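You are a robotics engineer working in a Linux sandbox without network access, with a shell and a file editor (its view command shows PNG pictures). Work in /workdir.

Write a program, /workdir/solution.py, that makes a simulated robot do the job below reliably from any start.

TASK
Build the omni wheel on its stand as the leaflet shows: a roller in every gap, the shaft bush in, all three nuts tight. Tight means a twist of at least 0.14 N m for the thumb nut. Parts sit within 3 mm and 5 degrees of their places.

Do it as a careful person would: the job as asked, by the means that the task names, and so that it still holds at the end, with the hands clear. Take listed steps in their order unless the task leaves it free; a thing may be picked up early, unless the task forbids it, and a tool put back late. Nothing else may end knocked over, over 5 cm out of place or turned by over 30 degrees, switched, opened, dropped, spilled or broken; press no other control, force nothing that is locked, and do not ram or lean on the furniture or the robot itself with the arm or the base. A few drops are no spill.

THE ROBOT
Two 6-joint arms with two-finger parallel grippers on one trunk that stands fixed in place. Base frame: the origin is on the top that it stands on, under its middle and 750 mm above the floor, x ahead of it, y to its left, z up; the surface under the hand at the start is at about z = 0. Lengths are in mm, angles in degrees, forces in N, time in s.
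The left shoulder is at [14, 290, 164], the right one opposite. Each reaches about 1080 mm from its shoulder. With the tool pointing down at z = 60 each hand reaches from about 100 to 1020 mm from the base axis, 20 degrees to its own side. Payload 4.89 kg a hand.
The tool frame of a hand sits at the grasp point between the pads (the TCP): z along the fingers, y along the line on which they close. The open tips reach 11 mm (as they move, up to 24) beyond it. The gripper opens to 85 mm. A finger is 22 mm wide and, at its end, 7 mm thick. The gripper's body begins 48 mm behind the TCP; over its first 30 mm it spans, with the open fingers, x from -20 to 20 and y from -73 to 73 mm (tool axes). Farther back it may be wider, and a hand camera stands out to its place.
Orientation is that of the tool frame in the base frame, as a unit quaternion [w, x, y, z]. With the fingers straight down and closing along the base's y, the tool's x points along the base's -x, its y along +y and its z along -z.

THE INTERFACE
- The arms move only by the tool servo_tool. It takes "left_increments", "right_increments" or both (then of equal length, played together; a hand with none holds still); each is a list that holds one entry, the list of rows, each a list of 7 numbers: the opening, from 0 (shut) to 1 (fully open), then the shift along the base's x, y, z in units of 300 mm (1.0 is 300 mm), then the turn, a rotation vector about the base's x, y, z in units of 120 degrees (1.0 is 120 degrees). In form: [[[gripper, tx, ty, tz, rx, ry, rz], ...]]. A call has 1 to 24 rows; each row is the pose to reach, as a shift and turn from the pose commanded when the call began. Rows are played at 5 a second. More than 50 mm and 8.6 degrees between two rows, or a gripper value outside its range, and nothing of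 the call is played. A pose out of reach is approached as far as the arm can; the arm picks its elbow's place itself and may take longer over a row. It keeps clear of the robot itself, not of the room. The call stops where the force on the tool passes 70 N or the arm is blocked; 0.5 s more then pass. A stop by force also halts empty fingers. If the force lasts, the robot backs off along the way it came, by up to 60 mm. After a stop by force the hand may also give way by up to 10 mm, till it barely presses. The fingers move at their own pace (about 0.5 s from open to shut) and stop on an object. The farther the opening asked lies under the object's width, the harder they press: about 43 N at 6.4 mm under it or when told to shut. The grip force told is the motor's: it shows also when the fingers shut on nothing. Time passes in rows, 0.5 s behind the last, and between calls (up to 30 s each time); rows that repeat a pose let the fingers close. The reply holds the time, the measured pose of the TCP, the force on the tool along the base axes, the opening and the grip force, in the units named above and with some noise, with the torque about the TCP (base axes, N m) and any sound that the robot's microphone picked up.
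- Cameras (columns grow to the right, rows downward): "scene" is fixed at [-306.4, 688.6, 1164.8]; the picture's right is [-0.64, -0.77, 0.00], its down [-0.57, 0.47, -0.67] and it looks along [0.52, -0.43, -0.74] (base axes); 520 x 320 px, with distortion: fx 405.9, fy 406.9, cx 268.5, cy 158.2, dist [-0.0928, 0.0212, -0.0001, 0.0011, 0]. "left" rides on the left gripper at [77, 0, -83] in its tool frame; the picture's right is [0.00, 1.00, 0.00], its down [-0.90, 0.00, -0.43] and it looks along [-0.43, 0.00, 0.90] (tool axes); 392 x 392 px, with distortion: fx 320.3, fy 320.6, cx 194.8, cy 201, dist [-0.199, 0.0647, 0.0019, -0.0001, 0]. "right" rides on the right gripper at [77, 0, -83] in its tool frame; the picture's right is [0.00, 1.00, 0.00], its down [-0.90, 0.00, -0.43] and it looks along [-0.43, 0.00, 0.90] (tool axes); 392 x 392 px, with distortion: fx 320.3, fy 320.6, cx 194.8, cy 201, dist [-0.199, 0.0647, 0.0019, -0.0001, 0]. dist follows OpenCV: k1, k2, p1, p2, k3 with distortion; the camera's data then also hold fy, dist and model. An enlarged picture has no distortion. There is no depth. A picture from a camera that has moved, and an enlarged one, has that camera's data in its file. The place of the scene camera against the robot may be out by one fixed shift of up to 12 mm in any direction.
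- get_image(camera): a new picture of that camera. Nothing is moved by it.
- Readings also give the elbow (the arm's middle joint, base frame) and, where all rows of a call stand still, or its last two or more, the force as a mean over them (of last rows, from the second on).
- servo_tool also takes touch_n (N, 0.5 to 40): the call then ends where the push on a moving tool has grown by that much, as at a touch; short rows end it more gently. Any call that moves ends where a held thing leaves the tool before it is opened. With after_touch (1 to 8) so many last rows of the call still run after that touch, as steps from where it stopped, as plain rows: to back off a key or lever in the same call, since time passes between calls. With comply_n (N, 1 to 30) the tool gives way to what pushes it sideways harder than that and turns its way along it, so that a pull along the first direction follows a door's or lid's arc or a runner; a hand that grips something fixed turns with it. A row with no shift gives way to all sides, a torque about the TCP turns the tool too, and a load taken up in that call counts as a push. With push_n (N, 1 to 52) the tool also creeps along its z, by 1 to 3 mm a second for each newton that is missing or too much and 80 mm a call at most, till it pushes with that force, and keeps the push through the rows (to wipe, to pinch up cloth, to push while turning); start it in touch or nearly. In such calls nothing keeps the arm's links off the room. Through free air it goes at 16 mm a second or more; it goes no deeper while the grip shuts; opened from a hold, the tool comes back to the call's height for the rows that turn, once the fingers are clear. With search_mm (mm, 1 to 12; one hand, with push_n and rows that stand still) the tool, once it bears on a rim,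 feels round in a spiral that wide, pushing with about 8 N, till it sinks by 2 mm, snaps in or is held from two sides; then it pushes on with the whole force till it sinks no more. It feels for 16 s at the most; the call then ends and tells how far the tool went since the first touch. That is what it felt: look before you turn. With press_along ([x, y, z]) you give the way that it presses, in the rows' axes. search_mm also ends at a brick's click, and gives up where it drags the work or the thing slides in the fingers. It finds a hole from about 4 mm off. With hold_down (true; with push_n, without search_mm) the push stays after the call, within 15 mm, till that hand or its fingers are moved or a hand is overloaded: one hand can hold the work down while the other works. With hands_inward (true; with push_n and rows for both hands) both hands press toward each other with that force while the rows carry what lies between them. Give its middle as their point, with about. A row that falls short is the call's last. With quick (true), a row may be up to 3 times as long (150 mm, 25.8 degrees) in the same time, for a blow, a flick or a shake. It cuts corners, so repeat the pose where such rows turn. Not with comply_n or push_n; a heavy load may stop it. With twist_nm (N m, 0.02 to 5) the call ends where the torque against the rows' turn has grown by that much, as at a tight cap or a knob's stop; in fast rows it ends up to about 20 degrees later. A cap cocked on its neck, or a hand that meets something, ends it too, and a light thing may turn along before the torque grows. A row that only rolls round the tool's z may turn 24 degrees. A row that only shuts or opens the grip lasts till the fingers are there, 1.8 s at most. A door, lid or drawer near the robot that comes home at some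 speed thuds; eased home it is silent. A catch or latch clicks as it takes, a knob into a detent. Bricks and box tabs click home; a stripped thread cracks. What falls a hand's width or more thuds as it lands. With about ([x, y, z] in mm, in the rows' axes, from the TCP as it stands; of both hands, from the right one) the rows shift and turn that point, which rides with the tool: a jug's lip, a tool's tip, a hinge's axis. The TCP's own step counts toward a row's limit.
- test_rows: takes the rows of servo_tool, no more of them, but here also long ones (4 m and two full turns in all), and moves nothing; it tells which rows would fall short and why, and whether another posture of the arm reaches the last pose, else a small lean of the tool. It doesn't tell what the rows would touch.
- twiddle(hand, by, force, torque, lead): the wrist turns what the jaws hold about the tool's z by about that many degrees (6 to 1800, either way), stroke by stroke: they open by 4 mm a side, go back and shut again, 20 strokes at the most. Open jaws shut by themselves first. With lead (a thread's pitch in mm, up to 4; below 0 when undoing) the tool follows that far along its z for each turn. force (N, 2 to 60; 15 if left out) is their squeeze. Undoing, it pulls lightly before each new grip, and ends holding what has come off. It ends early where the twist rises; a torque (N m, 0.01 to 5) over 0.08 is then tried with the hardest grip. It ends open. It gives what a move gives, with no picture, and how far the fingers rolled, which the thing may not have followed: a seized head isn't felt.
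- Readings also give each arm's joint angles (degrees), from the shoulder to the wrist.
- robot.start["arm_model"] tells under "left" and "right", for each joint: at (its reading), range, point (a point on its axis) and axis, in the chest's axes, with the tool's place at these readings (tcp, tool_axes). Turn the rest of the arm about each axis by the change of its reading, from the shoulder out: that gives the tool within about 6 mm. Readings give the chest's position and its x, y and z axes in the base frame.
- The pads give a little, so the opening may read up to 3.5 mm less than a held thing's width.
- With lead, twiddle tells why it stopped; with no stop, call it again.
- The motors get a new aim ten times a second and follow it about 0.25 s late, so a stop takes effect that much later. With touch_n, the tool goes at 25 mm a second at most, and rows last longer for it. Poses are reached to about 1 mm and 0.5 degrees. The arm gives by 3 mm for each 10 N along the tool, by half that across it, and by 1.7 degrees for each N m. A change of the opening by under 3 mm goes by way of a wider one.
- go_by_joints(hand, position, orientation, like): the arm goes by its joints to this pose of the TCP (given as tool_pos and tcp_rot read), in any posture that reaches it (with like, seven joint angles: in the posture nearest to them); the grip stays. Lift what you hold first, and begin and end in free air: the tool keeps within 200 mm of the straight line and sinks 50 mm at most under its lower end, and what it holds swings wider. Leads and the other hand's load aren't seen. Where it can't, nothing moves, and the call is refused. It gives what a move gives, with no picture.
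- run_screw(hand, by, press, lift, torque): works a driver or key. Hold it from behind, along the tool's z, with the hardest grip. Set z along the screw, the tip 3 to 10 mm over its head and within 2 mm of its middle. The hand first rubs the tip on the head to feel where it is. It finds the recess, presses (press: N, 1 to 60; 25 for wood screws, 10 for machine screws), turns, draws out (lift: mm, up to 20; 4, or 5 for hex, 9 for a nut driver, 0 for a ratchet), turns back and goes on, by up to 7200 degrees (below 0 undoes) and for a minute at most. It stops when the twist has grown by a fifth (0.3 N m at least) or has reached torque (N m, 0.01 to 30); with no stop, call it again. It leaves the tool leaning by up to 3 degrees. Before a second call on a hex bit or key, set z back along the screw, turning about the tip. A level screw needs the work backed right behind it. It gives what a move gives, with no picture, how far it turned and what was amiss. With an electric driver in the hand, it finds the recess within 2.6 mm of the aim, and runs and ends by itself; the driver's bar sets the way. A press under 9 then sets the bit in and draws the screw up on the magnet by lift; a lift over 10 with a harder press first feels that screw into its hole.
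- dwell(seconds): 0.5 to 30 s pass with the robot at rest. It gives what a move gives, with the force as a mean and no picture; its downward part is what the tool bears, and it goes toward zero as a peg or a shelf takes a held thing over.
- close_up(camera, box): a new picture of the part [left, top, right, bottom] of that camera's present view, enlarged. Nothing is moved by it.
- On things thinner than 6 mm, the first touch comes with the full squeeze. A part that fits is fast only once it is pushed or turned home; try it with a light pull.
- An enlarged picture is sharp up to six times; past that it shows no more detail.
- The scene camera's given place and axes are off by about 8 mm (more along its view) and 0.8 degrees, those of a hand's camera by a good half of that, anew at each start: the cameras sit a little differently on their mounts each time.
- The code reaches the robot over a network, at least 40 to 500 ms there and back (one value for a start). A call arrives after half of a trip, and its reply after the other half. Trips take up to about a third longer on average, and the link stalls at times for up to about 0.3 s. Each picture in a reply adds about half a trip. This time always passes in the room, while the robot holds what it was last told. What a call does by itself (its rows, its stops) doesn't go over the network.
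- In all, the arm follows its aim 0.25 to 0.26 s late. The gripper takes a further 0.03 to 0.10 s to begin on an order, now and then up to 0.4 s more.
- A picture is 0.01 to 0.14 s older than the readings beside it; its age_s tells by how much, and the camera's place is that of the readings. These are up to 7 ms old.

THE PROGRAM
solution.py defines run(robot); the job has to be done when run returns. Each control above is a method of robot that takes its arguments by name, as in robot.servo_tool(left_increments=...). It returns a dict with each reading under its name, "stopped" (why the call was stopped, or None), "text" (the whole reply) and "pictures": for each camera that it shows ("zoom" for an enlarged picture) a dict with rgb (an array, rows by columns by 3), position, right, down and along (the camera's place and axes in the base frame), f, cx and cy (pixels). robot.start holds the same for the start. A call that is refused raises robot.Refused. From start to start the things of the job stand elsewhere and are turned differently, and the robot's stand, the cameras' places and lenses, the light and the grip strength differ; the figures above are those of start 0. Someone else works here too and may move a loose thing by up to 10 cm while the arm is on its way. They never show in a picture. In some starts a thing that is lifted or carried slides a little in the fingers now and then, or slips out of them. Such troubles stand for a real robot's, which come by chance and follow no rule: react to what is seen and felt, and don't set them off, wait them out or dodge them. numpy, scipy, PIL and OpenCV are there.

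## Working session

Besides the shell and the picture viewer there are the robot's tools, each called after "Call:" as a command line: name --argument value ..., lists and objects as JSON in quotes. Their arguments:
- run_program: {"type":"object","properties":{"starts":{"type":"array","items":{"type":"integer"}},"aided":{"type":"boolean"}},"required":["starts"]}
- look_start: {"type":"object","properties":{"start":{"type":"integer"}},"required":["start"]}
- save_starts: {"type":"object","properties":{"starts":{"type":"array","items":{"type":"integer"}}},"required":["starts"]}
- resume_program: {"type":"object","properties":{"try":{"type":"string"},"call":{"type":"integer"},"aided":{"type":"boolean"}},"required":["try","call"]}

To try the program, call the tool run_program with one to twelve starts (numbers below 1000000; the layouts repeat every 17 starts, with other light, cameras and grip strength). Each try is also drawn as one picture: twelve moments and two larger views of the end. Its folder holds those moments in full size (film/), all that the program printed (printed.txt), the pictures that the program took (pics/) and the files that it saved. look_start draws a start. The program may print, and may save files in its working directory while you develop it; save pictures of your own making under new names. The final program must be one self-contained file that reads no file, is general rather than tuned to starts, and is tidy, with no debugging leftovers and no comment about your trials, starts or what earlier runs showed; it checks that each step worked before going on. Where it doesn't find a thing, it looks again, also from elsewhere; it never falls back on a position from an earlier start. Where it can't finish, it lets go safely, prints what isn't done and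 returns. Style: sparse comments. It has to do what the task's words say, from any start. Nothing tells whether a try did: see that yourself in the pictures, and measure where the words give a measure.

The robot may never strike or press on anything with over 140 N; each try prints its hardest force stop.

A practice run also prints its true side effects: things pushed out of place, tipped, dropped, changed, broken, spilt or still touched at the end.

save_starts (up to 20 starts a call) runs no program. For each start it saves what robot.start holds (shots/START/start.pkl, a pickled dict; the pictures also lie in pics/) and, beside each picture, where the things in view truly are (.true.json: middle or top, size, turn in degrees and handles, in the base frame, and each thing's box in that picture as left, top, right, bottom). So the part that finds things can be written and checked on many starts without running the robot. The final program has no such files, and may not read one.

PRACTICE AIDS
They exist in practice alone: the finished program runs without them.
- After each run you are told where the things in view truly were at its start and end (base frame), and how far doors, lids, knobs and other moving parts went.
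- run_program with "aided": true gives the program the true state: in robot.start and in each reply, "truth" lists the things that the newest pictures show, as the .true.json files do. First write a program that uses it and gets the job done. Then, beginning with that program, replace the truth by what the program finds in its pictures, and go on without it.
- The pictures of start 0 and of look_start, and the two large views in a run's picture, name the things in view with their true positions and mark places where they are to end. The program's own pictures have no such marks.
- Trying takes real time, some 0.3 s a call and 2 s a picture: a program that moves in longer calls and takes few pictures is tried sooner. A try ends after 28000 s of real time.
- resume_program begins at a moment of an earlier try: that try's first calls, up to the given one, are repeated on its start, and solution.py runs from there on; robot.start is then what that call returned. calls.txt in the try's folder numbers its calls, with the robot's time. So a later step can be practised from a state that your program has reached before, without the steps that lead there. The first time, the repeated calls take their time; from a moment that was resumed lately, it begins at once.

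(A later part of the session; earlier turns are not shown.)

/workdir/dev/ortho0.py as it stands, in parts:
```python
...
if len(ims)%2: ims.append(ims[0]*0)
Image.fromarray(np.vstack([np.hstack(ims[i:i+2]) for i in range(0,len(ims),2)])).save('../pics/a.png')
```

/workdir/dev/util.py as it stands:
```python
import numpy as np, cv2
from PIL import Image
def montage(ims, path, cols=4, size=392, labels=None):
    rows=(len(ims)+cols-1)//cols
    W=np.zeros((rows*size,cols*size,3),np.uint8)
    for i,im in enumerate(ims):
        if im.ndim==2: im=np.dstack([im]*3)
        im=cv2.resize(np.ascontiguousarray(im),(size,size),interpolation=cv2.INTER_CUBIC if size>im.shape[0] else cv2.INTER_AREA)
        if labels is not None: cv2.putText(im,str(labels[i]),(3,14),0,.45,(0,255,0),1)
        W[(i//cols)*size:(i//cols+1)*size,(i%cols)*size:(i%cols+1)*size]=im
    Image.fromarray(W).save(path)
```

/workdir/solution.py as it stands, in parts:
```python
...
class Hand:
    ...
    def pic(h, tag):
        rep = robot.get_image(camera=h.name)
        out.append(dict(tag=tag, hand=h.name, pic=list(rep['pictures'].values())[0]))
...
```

View /workdir/pics/a.png

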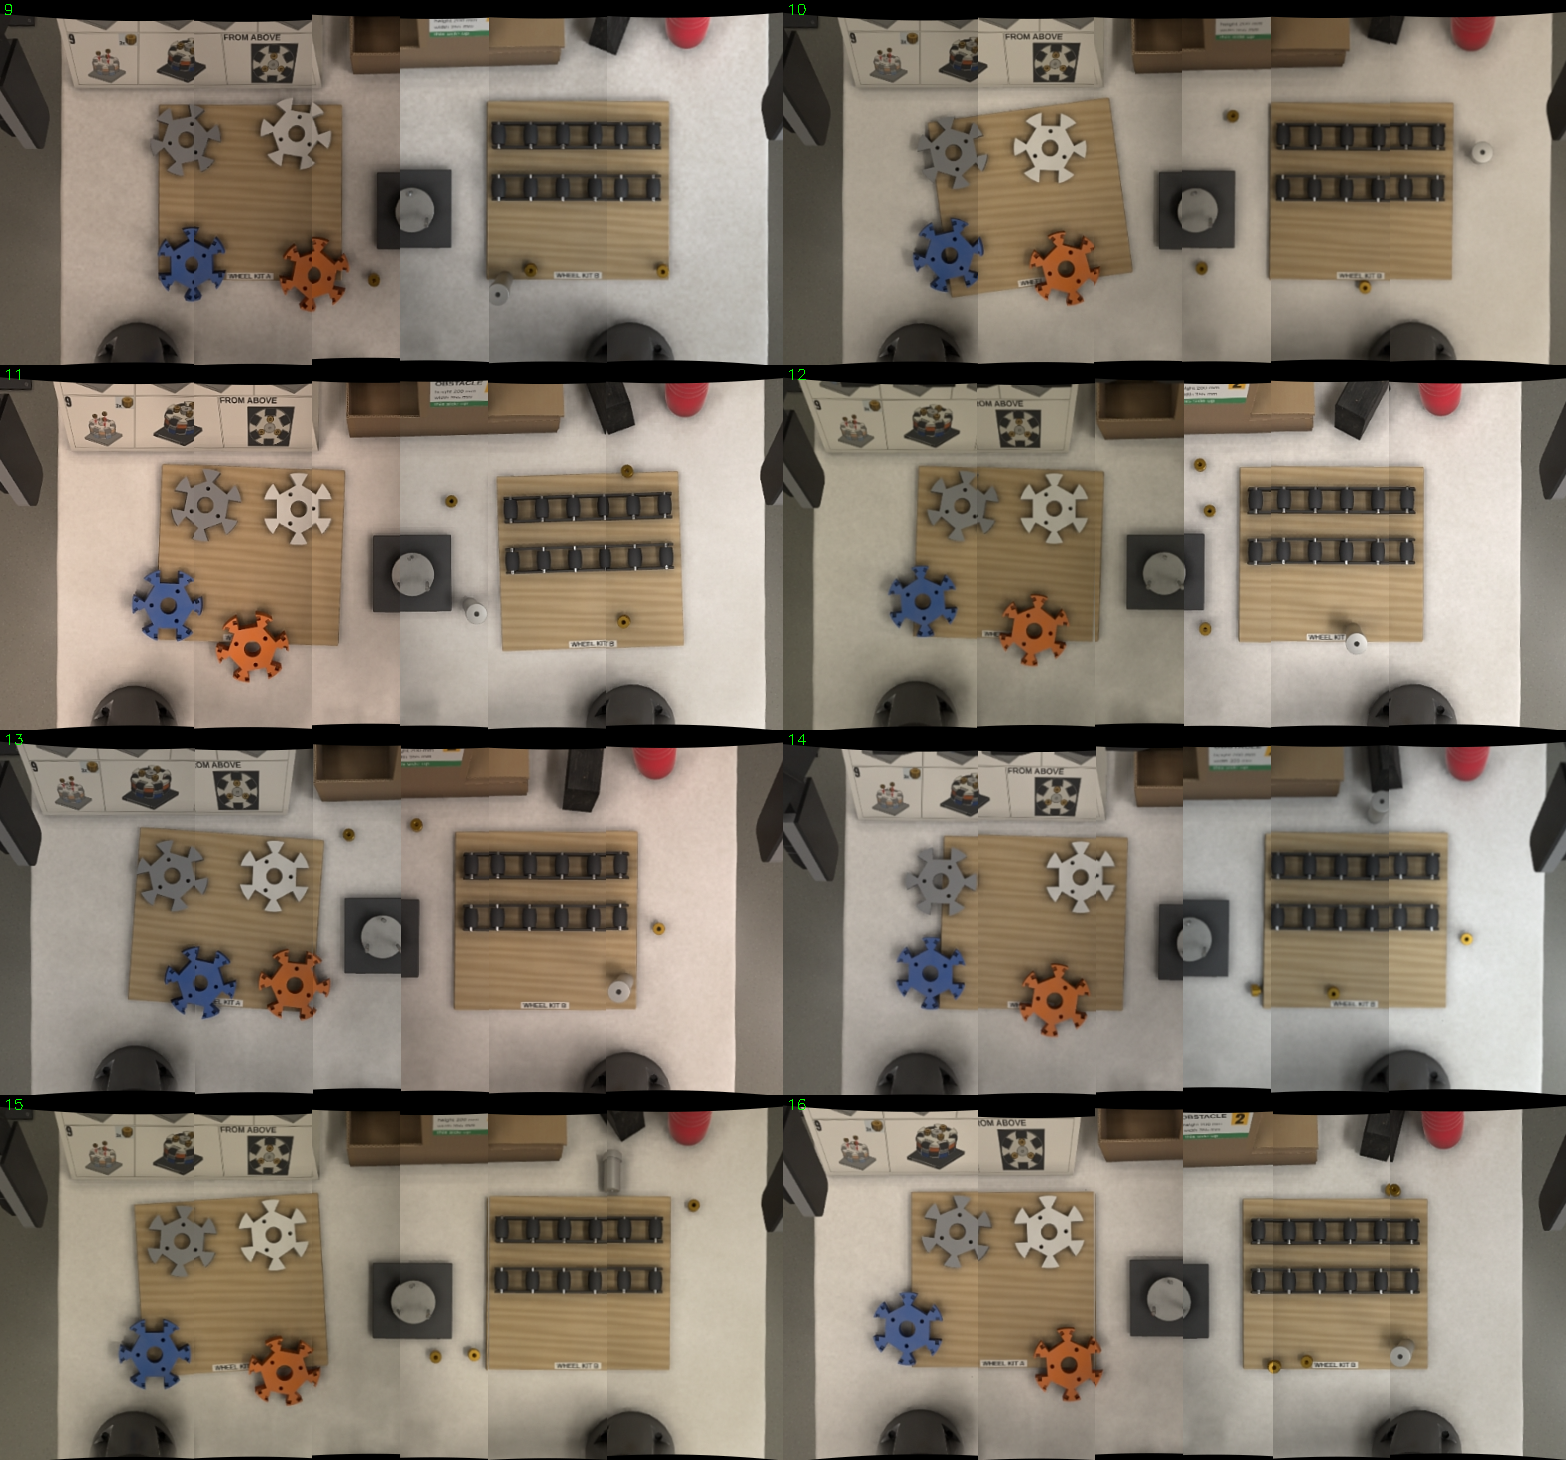

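```bash
cd /workdir/dev
cat > core0.py <<'E'
import numpy as np, cv2
from scipy.spatial.transform import Rotation
def frame(p=(0,0,0), v=(0,0,0)):
    T=np.eye(4); T[:3,:3]=cv2.Rodrigues(np.radians(np.array(v,float)))[0]; T[:3,3]=p; return T
def at(T,P): return np.asarray(P)@T[:3,:3].T+T[:3,3]
inv=np.linalg.inv
class View:
    def __init__(s,pic):
        s.rgb=pic['rgb']; s.img=cv2.GaussianBlur(pic['rgb'].astype('f4'),(0,0),.8)
        s.told=np.eye(4); s.told[:3,:3]=Rotation.from_matrix(np.array([pic['right'],pic['down'],pic['along']]).T).as_matrix(); s.told[:3,3]=pic['position']
        s.f=np.array([pic['f'],pic.get('fy',pic['f'])]); s.c=np.array([pic['cx'],pic['cy']]); s.pose=s.told
    def project(s,P):
        Q=(P-s.pose[:3,3])@s.pose[:3,:3]; return Q[...,:2]/Q[...,2:]*s.f+s.c
    def match(s,P,Tn,reach):
        uv=s.project(P); t=s.project(P+.1*Tn)-uv; t/=np.linalg.norm(t,axis=1)[:,None]; n=t[:,::-1]*[1,-1]
        d=np.arange(-reach-1,reach+1.01,.5)
        prof=0
        for k in(-1,0,1):
            g=((uv+k*t)[:,None]+d[None,:,None]*n[:,None]).astype('f4')
            prof=prof+cv2.remap(s.img,g[...,0],g[...,1],cv2.INTER_CUBIC,borderMode=cv2.BORDER_REPLICATE)/3
        m=np.linalg.norm(prof[:,2:]-prof[:,:-2],axis=2); d=d[1:-1]
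        pk=(m[:,1:-1]>=m[:,2:])&(m[:,1:-1]>m[:,:-2])
        sc=pk*m[:,1:-1]**2/(m[:,1:-1]**2+25)*np.exp(-.5*(d[1:-1]/reach*1.5)**2)
        j=sc.argmax(1)+1; i=np.arange(len(P)); a,b,c=m[i,j-1],m[i,j],m[i,j+1]
        off=d[j]+.25*(c-a)/np.maximum(2*b-a-c,1e-6)
        w=(sc.max(1)>0)*b**2/(b**2+25)*((uv>2)&(uv<389)).all(1)
        return uv+np.clip(off,-reach,reach)[:,None]*n,n,w
def circle(c,r,n,a0=0,a1=360):
    a=np.radians(a0+(np.arange(n)+.5)/n*(a1-a0)); N=np.c_[np.cos(a),np.sin(a),0*a]
    return np.c_[np.array(c)+r*N,N]
def line(a,b,n,N):
    return np.c_[np.array(a)+np.outer((np.arange(n)+.5)/n,np.subtract(b,a)),np.tile(N,(n,1))]
def turned(E,a):
    R=frame(v=(0,0,a))[:3,:3]; return np.c_[E[:,:3]@R.T,E[:,3:]@R.T]
E
cat > ba0.py <<'E'
import pickle
from core0 import *
from util import *
from scipy.optimize import least_squares
np.set_printoptions(precision=2,suppress=True,linewidth=200)
for s in range(0,17,2):
    d=pickle.load(open(f'../shots/{s}/start.pkl','rb')); row=[]
    for h in('left','right'):
        p=d['pictures'][h]; w,x,y,z=d[h+'_tcp_rot']; R=Rotation.from_quat([x,y,z,w])
        row+=[R.inv().apply(p['position']-d[h+'_tool_pos']),R.inv().apply(p['along'])*100,p['f'],np.array(d[h+'_tool_pos']).round()]
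    print(s,*row)
o=pickle.load(open('geo.pkl','rb'))
def plate(g,carrier):
    G,W,Ro,Rc,Rs,Rh,Nx,Nw,Ny=g
    tip=np.sqrt(Ro**2-W**2); a=np.degrees(np.arcsin(W/Ro))
    E=[line((G,-W+1,0),(G,W-1,0),8,(1,0,0)),circle((0,0,0),Ro,8,a+1,59-a)]
    for s in(1,-1):
        E.append(line((G+1,s*W,0),((Nx-Nw-1) if carrier else tip-1,s*W,0),4,(0,-s,0)))
        if carrier:
            E+=[line((Nx-Nw+1,s*Ny,0),(Nx+Nw-1,s*Ny,0),2,(0,-s,0))]+[line((Nx+k*Nw,s*(W+1),0),(Nx+k*Nw,s*(Ny-1),0),2,(-k,0,0)) for k in(1,-1)]
    E=np.vstack(E); fl=np.array([1,1,1,-1,-1,-1])
    return np.vstack([turned(E,60*k) for k in range(6)]+[circle((0,0,0),Rc,24)*fl]+[turned(circle((Rs,0,0),Rh,10)*fl,120*k) for k in range(3)])
for hand,tag,p0,car in(('left','orange',[402,169,24,0,0,166+90],1),('right','white',[439,-19,10,0,0,0],0)):
    V=[View(r['pic']) for r in o if r['hand']==hand and r['tag']==tag]
    x=np.r_[p0,np.zeros(6),37,16,60,13.4,27.5,3.4,50,3.2,22.7,0,0,0]; x0=x.copy(); F=[v.f.copy() for v in V]
    def world(x):
        T=frame(x[:3],[x[3],x[4],0])@frame(v=(0,0,x[5])); E=plate(x[12:21],car)
        for v,f in zip(V,F): v.pose=v.told@frame(x[6:9],x[9:12]); v.f=f*(1+x[21]/100)
        return at(T,E[:,:3]),E[:,3:]@T[:3,:3].T
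    for reach in(20,20,12,8,5,3,2,2):
        P,N=world(x); M=[]
        for v in V:
            q,n,w=v.match(P,np.cross(N,[0,0,1]),reach)
            w=w*np.where(((v.pose[:3,3]-P)*N).sum(1)<0,1,.5 if reach<4 else 0); M.append((q,n,w))
        def res(x,full=False):
            P,N=world(x); r=[((v.project(P)-q)*n).sum(1)*w for v,(q,n,w) in zip(V,M)]
            if full: return r
            return np.r_[np.concatenate(r),(x-x0)[12:]*(30 if reach>5 else .01)]
        x=least_squares(res,x,loss='soft_l1',f_scale=reach/8).x
    print(hand,x[:6],x[6:12],x[12:]); 
    for v,r,(q,n,w) in zip(V,res(x,1),M):
        k=(w>.4)&(abs(r)<1.5); sh=np.linalg.lstsq(n[k],r[k]/w[k],rcond=None)[0]; print('  ',np.median(abs(r[k])).round(2),sh*np.linalg.norm(v.pose[:3,3]-x[:3])/v.f[0])
    pickle.dump(x,open(f'cal_{hand}.pkl','wb'))
E
python ba0.py
```

```text
0 [ 76.7   0.7 -82.1] [-43.06   0.04  90.26] 320.3 [643.  74. 268.] [ 76.7  -0.2 -83.5] [-43.14   0.05  90.22] 320.3 [ 555. -434.  318.]
2 [ 76.9  -0.5 -82.6] [-43.12  -0.08  90.22] 320.3 [556. 207. 331.] [ 77.3    0.33 -83.3 ] [-43.17  -0.09  90.2 ] 320.3 [ 554. -384.  256.]
4 [ 76.3  -0.2 -82.6] [-43.07  -0.06  90.25] 320.3 [559.  44. 267.] [ 77.3  -0.1 -83.2] [-43.07  -0.05  90.25] 320.3 [ 555. -472.  288.]
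6 [ 77.6   0.1 -82.2] [-43.17  -0.12  90.2 ] 320.3 [554.  89. 330.] [ 76.8   0.7 -83.7] [-43.17  -0.07  90.2 ] 320.3 [ 604. -483.  343.]
8 [ 76.8  -0.5 -82.3] [-43.2   -0.29  90.19] 320.3 [632. 242. 266.] [ 77.5  -0.2 -83.2] [-43.21  -0.21  90.18] 320.3 [ 521. -208.  300.]
10 [ 77.2   0.5 -81.9] [-43.    -0.14  90.28] 320.3 [560.  39. 324.] [ 76.5   0.1 -83.6] [-43.03  -0.11  90.27] 320.3 [ 484. -408.  341.]
12 [ 77.44  -0.3  -82.36] [-43.07  -0.03  90.25] 320.3 [607. 172. 279.] [ 77.4   0.3 -83.3] [-43.17  -0.03  90.2 ] 320.3 [ 590. -415.  330.]
14 [ 79.5  -0.6 -81. ] [-43.12  -0.07  90.22] 320.3 [558.  56. 270.] [ 77.4   0.5 -83.3] [-43.11  -0.01  90.23] 320.3 [ 594. -414.  264.]
16 [ 76.3   0.2 -82.4] [-42.95  -0.12  90.3 ] 320.3 [540. 151. 295.] [ 76.   -0.1 -81.9] [-43.01  -0.09  90.28] 320.3 [ 491. -394.  312.]
left [402.16 169.38  23.17   0.09  -0.11 255.97] [-0.31 -1.31 -0.94 -0.34  0.21 -0.14] [36.95 16.31 60.65 14.22 28.42  3.65 50.7   3.52 22.97 -1.15  0.    0.  ]
   0.38 [ 0.31 -0.08]
   0.09 [-0.02  0.02]
   0.11 [0.04 0.02]
   0.2 [-0.19  0.02]
   0.13 [-0.06 -0.05]
   0.1 [ 0.03 -0.08]
   0.15 [0.1  0.07]
   0.11 [0.02 0.08]
   0.1 [-0.   -0.05]
   0.13 [-0.02 -0.08]
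   0.19 [0.16 0.03]
   0.5 [-0.13  0.07]
right [439.38 -18.75  10.13   0.05  -0.03   0.17] [ 1.92 -2.02 -2.35 -0.01  0.09 -0.35] [37.12 16.42 61.   14.3  28.56  3.72 50.    3.2  22.7  -1.89  0.    0.  ]
   0.09 [ 0.02 -0.04]
   0.08 [-0.02  0.03]
   0.09 [ 0.07 -0.01]
   0.14 [0.12 0.  ]
   0.09 [-0.04 -0.06]
   0.1 [-0.06  0.03]
   0.09 [-0.05  0.04]
```

```bash
cd /workdir/dev; python - <<'E'
import pickle
from core0 import *
np.set_printoptions(precision=2,suppress=True,linewidth=200)
o=pickle.load(open('geo.pkl','rb'))
a=np.radians(25.5); M=np.eye(4); M[:3,:3]=np.array([[0,1,0],[-np.cos(a),0,-np.sin(a)],[-np.sin(a),0,np.cos(a)]]).T; M[:3,3]=[77,0,-83]
for i,r in enumerate(o):
    if i>44 or (i%2 and i<38): continue
    T=View(r['pic']).told@inv(M); R=Rotation.from_quat(r['q'])
    print(i,r['hand'][0],r['p'],T[:3,3]-r['p'],(Rotation.from_matrix(T[:3,:3])*R.inv()).as_rotvec(degrees=True))
E
```

```text
0 l [434.5 169.7 216.2] [ 0.43  0.15 -1.11] [ 0.08 -0.08  0.01]
2 l [365.4 204.4 213.5] [ 0.35  0.13 -0.2 ] [ 0.09 -0.01  0.17]
4 l [426.  193.4 215.8] [ 0.45  0.61 -0.61] [-0.02 -0.13  0.2 ]
6 l [411.8 159.7 140.4] [ 0.41  0.43 -0.85] [ 0.02 -0.25  0.01]
8 l [368.4 133.3 212.1] [ 0.65  0.87 -0.57] [ 0.    0.01 -0.1 ]
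10 l [297.3 130.6 184.5] [ 0.54  0.25 -0.54] [ 0.01  0.1  -0.03]
12 l [392.1 348.2 174.9] [ 0.42  0.1  -1.03] [ 0.38  0.09 -0.1 ]
14 l [419.4 -19.6 162.5] [ 0.43  0.56 -0.82] [-0.15 -0.11  0.06]
16 l [232.3  48.3 234.6] [ 0.58  0.08 -0.49] [0.1  0.01 0.08]
18 r [472.8 -19.9 260.4] [-0.07 -0.81  0.09] [ 0.29  0.03 -0.08]
20 r [385.1 -73.2 252.7] [0.61 0.19 0.31] [-0.08 -0.   -0.16]
22 r [478.3 -57.3 258.3] [ 0.24 -0.02  0.3 ] [-0.03  0.    0.02]
24 r [442.6 -16.9 185.5] [ 0.38 -0.12 -0.05] [ 0.18 -0.04  0.09]
26 r [232.5 -47.8 231.8] [0.58 0.06 0.31] [-0.01 -0.05  0.04]
28 r [ 280.2 -150.2  175.3] [0.29 0.08 0.57] [-0.29  0.1   0.06]
30 r [ 400.  -256.2  124.9] [-0.14  0.3   0.49] [-0.19 -0.14 -0.11]
32 r [ 432.9 -203.2  132.8] [ 0.67 -0.05  0.25] [0.04 0.   0.13]
34 r [ 289.2 -320.4  158.5] [ 0.31 -0.19  0.03] [-0.09  0.04  0.07]
36 r [ 286.5 -442.2  120.8] [0.37 0.21 0.18] [-0.1  -0.14 -0.04]
38 r [ 264.4 -477.2  113.7] [ 0.58 -0.35  0.19] [ 0.05 -0.12 -0.09]
39 r [ 332.4 -133.4  334.4] [ 0.44 -0.38  0.29] [ 0.06  0.17 -0.03]
40 l [331.8 100.1 219.2] [ 0.57  0.14 -0.44] [0.03 0.08 0.05]
41 r [ 332.4 -133.4  334.4] [ 0.42 -0.28  0.29] [ 0.06  0.17 -0.02]
42 l [331.8 100.1 219.1] [ 0.57  0.14 -0.44] [0.03 0.08 0.05]
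43 r [ 332.4 -133.4  334.4] [ 0.42 -0.28  0.29] [ 0.06  0.17 -0.02]
44 l [331.8 100.1 219.1] [ 0.46  0.14 -0.44] [ 0.03 -0.08  0.05]
```

```bash
cd /workdir/dev; sed -i 's/v.f=f\*(1+x\[21\]\/100)/v.f=f/' ba0.py; python ba0.py | grep -E "^(left|right)"; cat > geo1.py <<'E'
import pickle
from core0 import *
from util import *
from scipy.optimize import least_squares
np.set_printoptions(precision=2,suppress=True,linewidth=200)
o=pickle.load(open('geo.pkl','rb'))
def views(tag):
    V=[]
    for r in o:
        if r['tag']==tag:
            v=View(r['pic']); x=pickle.load(open(f"cal_{r['hand']}.pkl",'rb')); v.pose=v.told@frame(x[6:9],x[9:12]); V.append(v)
    return V
def ring(c,r,n,a0=0,a1=360):
    E=circle(c,r,n,a0,a1); return np.c_[E[:,:3],np.cross(E[:,3:],[0,0,1])]
def seg(a,b,n): 
    d=np.subtract(b,a); return line(a,b,n,d/np.linalg.norm(d))
def sides(c,r0,r1,z0,z1,eye,n):
    d=eye[:2]-c; D=np.linalg.norm(d); a=np.arctan2(d[1],d[0]); b=np.arccos(min(1,r0/D)); out=[]
    for s in(1,-1):
        u=np.array([np.cos(a+s*b),np.sin(a+s*b)]); out.append(seg((*(c+r0*u),z0),(*(c+r1*u),z1),n))
    return np.vstack(out)
def az(c,eye): return np.degrees(np.arctan2(eye[1]-c[1],eye[0]-c[0]))
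ims=[]
def fit(tag,model,x,sel,show,reaches=(14,10,6,4,2,2)):
    V=views(tag); V=[V[i] for i in sel]; x=np.array(x,float); x0=x.copy()
    for reach in reaches:
        M=[]
        for v in V:
            E=model(x,v.pose[:3,3]); M.append(v.match(E[:,:3],E[:,3:],reach))
        res=lambda x: np.r_[np.concatenate([((v.project(model(x,v.pose[:3,3])[:,:3])-q)*n).sum(1)*w for v,(q,n,w) in zip(V,M)]),(x-x0)*.1]
        x=least_squares(res,x,loss='soft_l1',f_scale=reach/8).x
    print(tag,x)
    for i in show:
        v=V[i]; im=v.rgb.copy()
        for u in v.project(model(x,v.pose[:3,3])[:,:3]): cv2.circle(im,tuple((u*8).astype(int)),6,(255,0,0),-1,cv2.LINE_AA,3)
        ims.append(im)
def place(T,E): return np.c_[at(T,E[:,:3]),E[:,3:]@T[:3,:3].T]
def stand(x,eye):
    T=frame((x[0],x[1],0),(0,0,x[2])); e=at(inv(T),eye); h,zb,rf,zf,rs,r,zt=x[3:]
    E=[turned(seg((h,-h+3,zb),(h,h-3,zb),10),90*k) for k in range(4)]+[ring((0,0,zf),rf,40)]
    for k in range(3):
        c=rs*np.array([np.cos(k*2.0944),np.sin(k*2.0944)]); E.append(sides(c,r,r,35,78,e,10)); a=az(c,e)
        E.append(ring((*c,zt),1.8,4,a+140,a+220))
    return place(T,np.vstack(E))
fit('stand',stand,[280,0,0,65,12,35,30,28,3,96],range(8),[1,3,6,7])
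def roller(x,eye):
    T=frame(x[:3],(0,90,0)); e=at(inv(T),eye); hb,r0,r1,hp,rp=x[3:]; c=np.zeros(2); a=az(c,e)
    zs=np.linspace(-hb,hb,9); rr=r0-(r0-r1)*(zs/hb)**2
    E=[sides(c,rr[i],rr[i+1],zs[i],zs[i+1],e,2) for i in range(8)]
    for s in(1,-1): E+=[ring((0,0,s*hb),r1,12,a-80,a+80),ring((0,0,s*hp),rp-.4,4,a-50,a+50),sides(c,rp,rp,s*(hb+1),s*(hp-1),e,4)]
    return place(T,np.vstack(E))
fit('roller',roller,[400,-202,22,15,12,10,22,2.5],range(3),[0,2])
def nut(x,eye):
    T=frame((x[0],x[1],0)); e=at(inv(T),eye); z0,z1,r,rs,rh=x[2:]; c=np.zeros(2); a=az(c,e)
    return place(T,np.vstack([ring((0,0,z1),r,30),ring((0,0,z1),rh,14),ring((0,0,z0),r,10,a-70,a+70),sides(c,rs,rs,z0+2,z1-2,e,6)]))
fit('nut',nut,[287,-477,0,16,9.5,10,3.8],range(3),[0,2])
def bush(x,eye):
    T=frame((x[0],x[1],0)); e=at(inv(T),eye); z0,z1,z2,r,rs,rh=x[2:]; c=np.zeros(2); a=az(c,e)
    return place(T,np.vstack([ring((0,0,z2),r,30),ring((0,0,z2),rh,14),ring((0,0,z0),rs,10,a-70,a+70),ring((0,0,z1),r,10,a-70,a+70),sides(c,rs,rs,z0+2,z1-10,e,10),sides(c,r,r,z1,z2,e,4)]))
fit('bush',bush,[257,-320,8,58,70,16,13,4],range(2),[0,1])
V=views('fingers')
for i,k in enumerate((0,1,3,5)):
    v=V[k]; r=[r for r in o if r['tag']=='fingers'][k]; p,q,w=r['other']; T=np.eye(4); T[:3,:3]=Rotation.from_quat(q).as_matrix(); T[:3,3]=p
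    print(w, at(inv(T),v.pose[:3,3]))
    Y,Z=np.meshgrid(np.arange(392)*.2,np.arange(392)*.2-48); uv=v.project(at(T,np.dstack([Y*0-11,Y,Z]))).astype('f4')
    im=cv2.remap(np.clip(v.rgb*2.2,0,255).astype('u1'),uv[...,0],uv[...,1],cv2.INTER_CUBIC)
    im[40::50,::3]=(0,255,0); im[::3,::50]=(0,255,0); im[240]=(255,0,0)
    if k in(1,5): ims.append(im)
montage(ims,'../pics/a.png')
E
python geo1.py
```

```text
left [402.17 169.38  23.15   0.1   -0.1  255.95] [-0.32 -1.29 -0.98 -0.34  0.21 -0.12] [36.54 16.12 59.96 14.05 28.1   3.6  50.13  3.48 22.71  0.    0.    0.  ]
right [439.39 -18.73  10.13   0.02  -0.02   0.19] [ 1.97 -2.   -2.46 -0.02  0.08 -0.37] [36.43 16.11 59.87 14.03 28.03  3.65 50.    3.2  22.7   0.    0.    0.  ]
stand [280.39   0.37   0.02  64.99  12.48  35.06  33.71  28.1    2.83  95.8 ]
roller [ 400.37 -201.61   22.42   15.33   11.96   10.03   21.86    1.8 ]
nut [ 287.11 -477.16    1.02   15.48    9.93    9.85    3.46]
bush [ 257.26 -319.7     9.87   58.     70.19   15.71   13.64    3.92]
85.2 [-348.98    0.39  -99.78]
76.2 [-348.88    0.39  -99.88]
42.5 [-348.88    0.21  -99.88]
20.3 [-348.88    0.21  -99.98]
```

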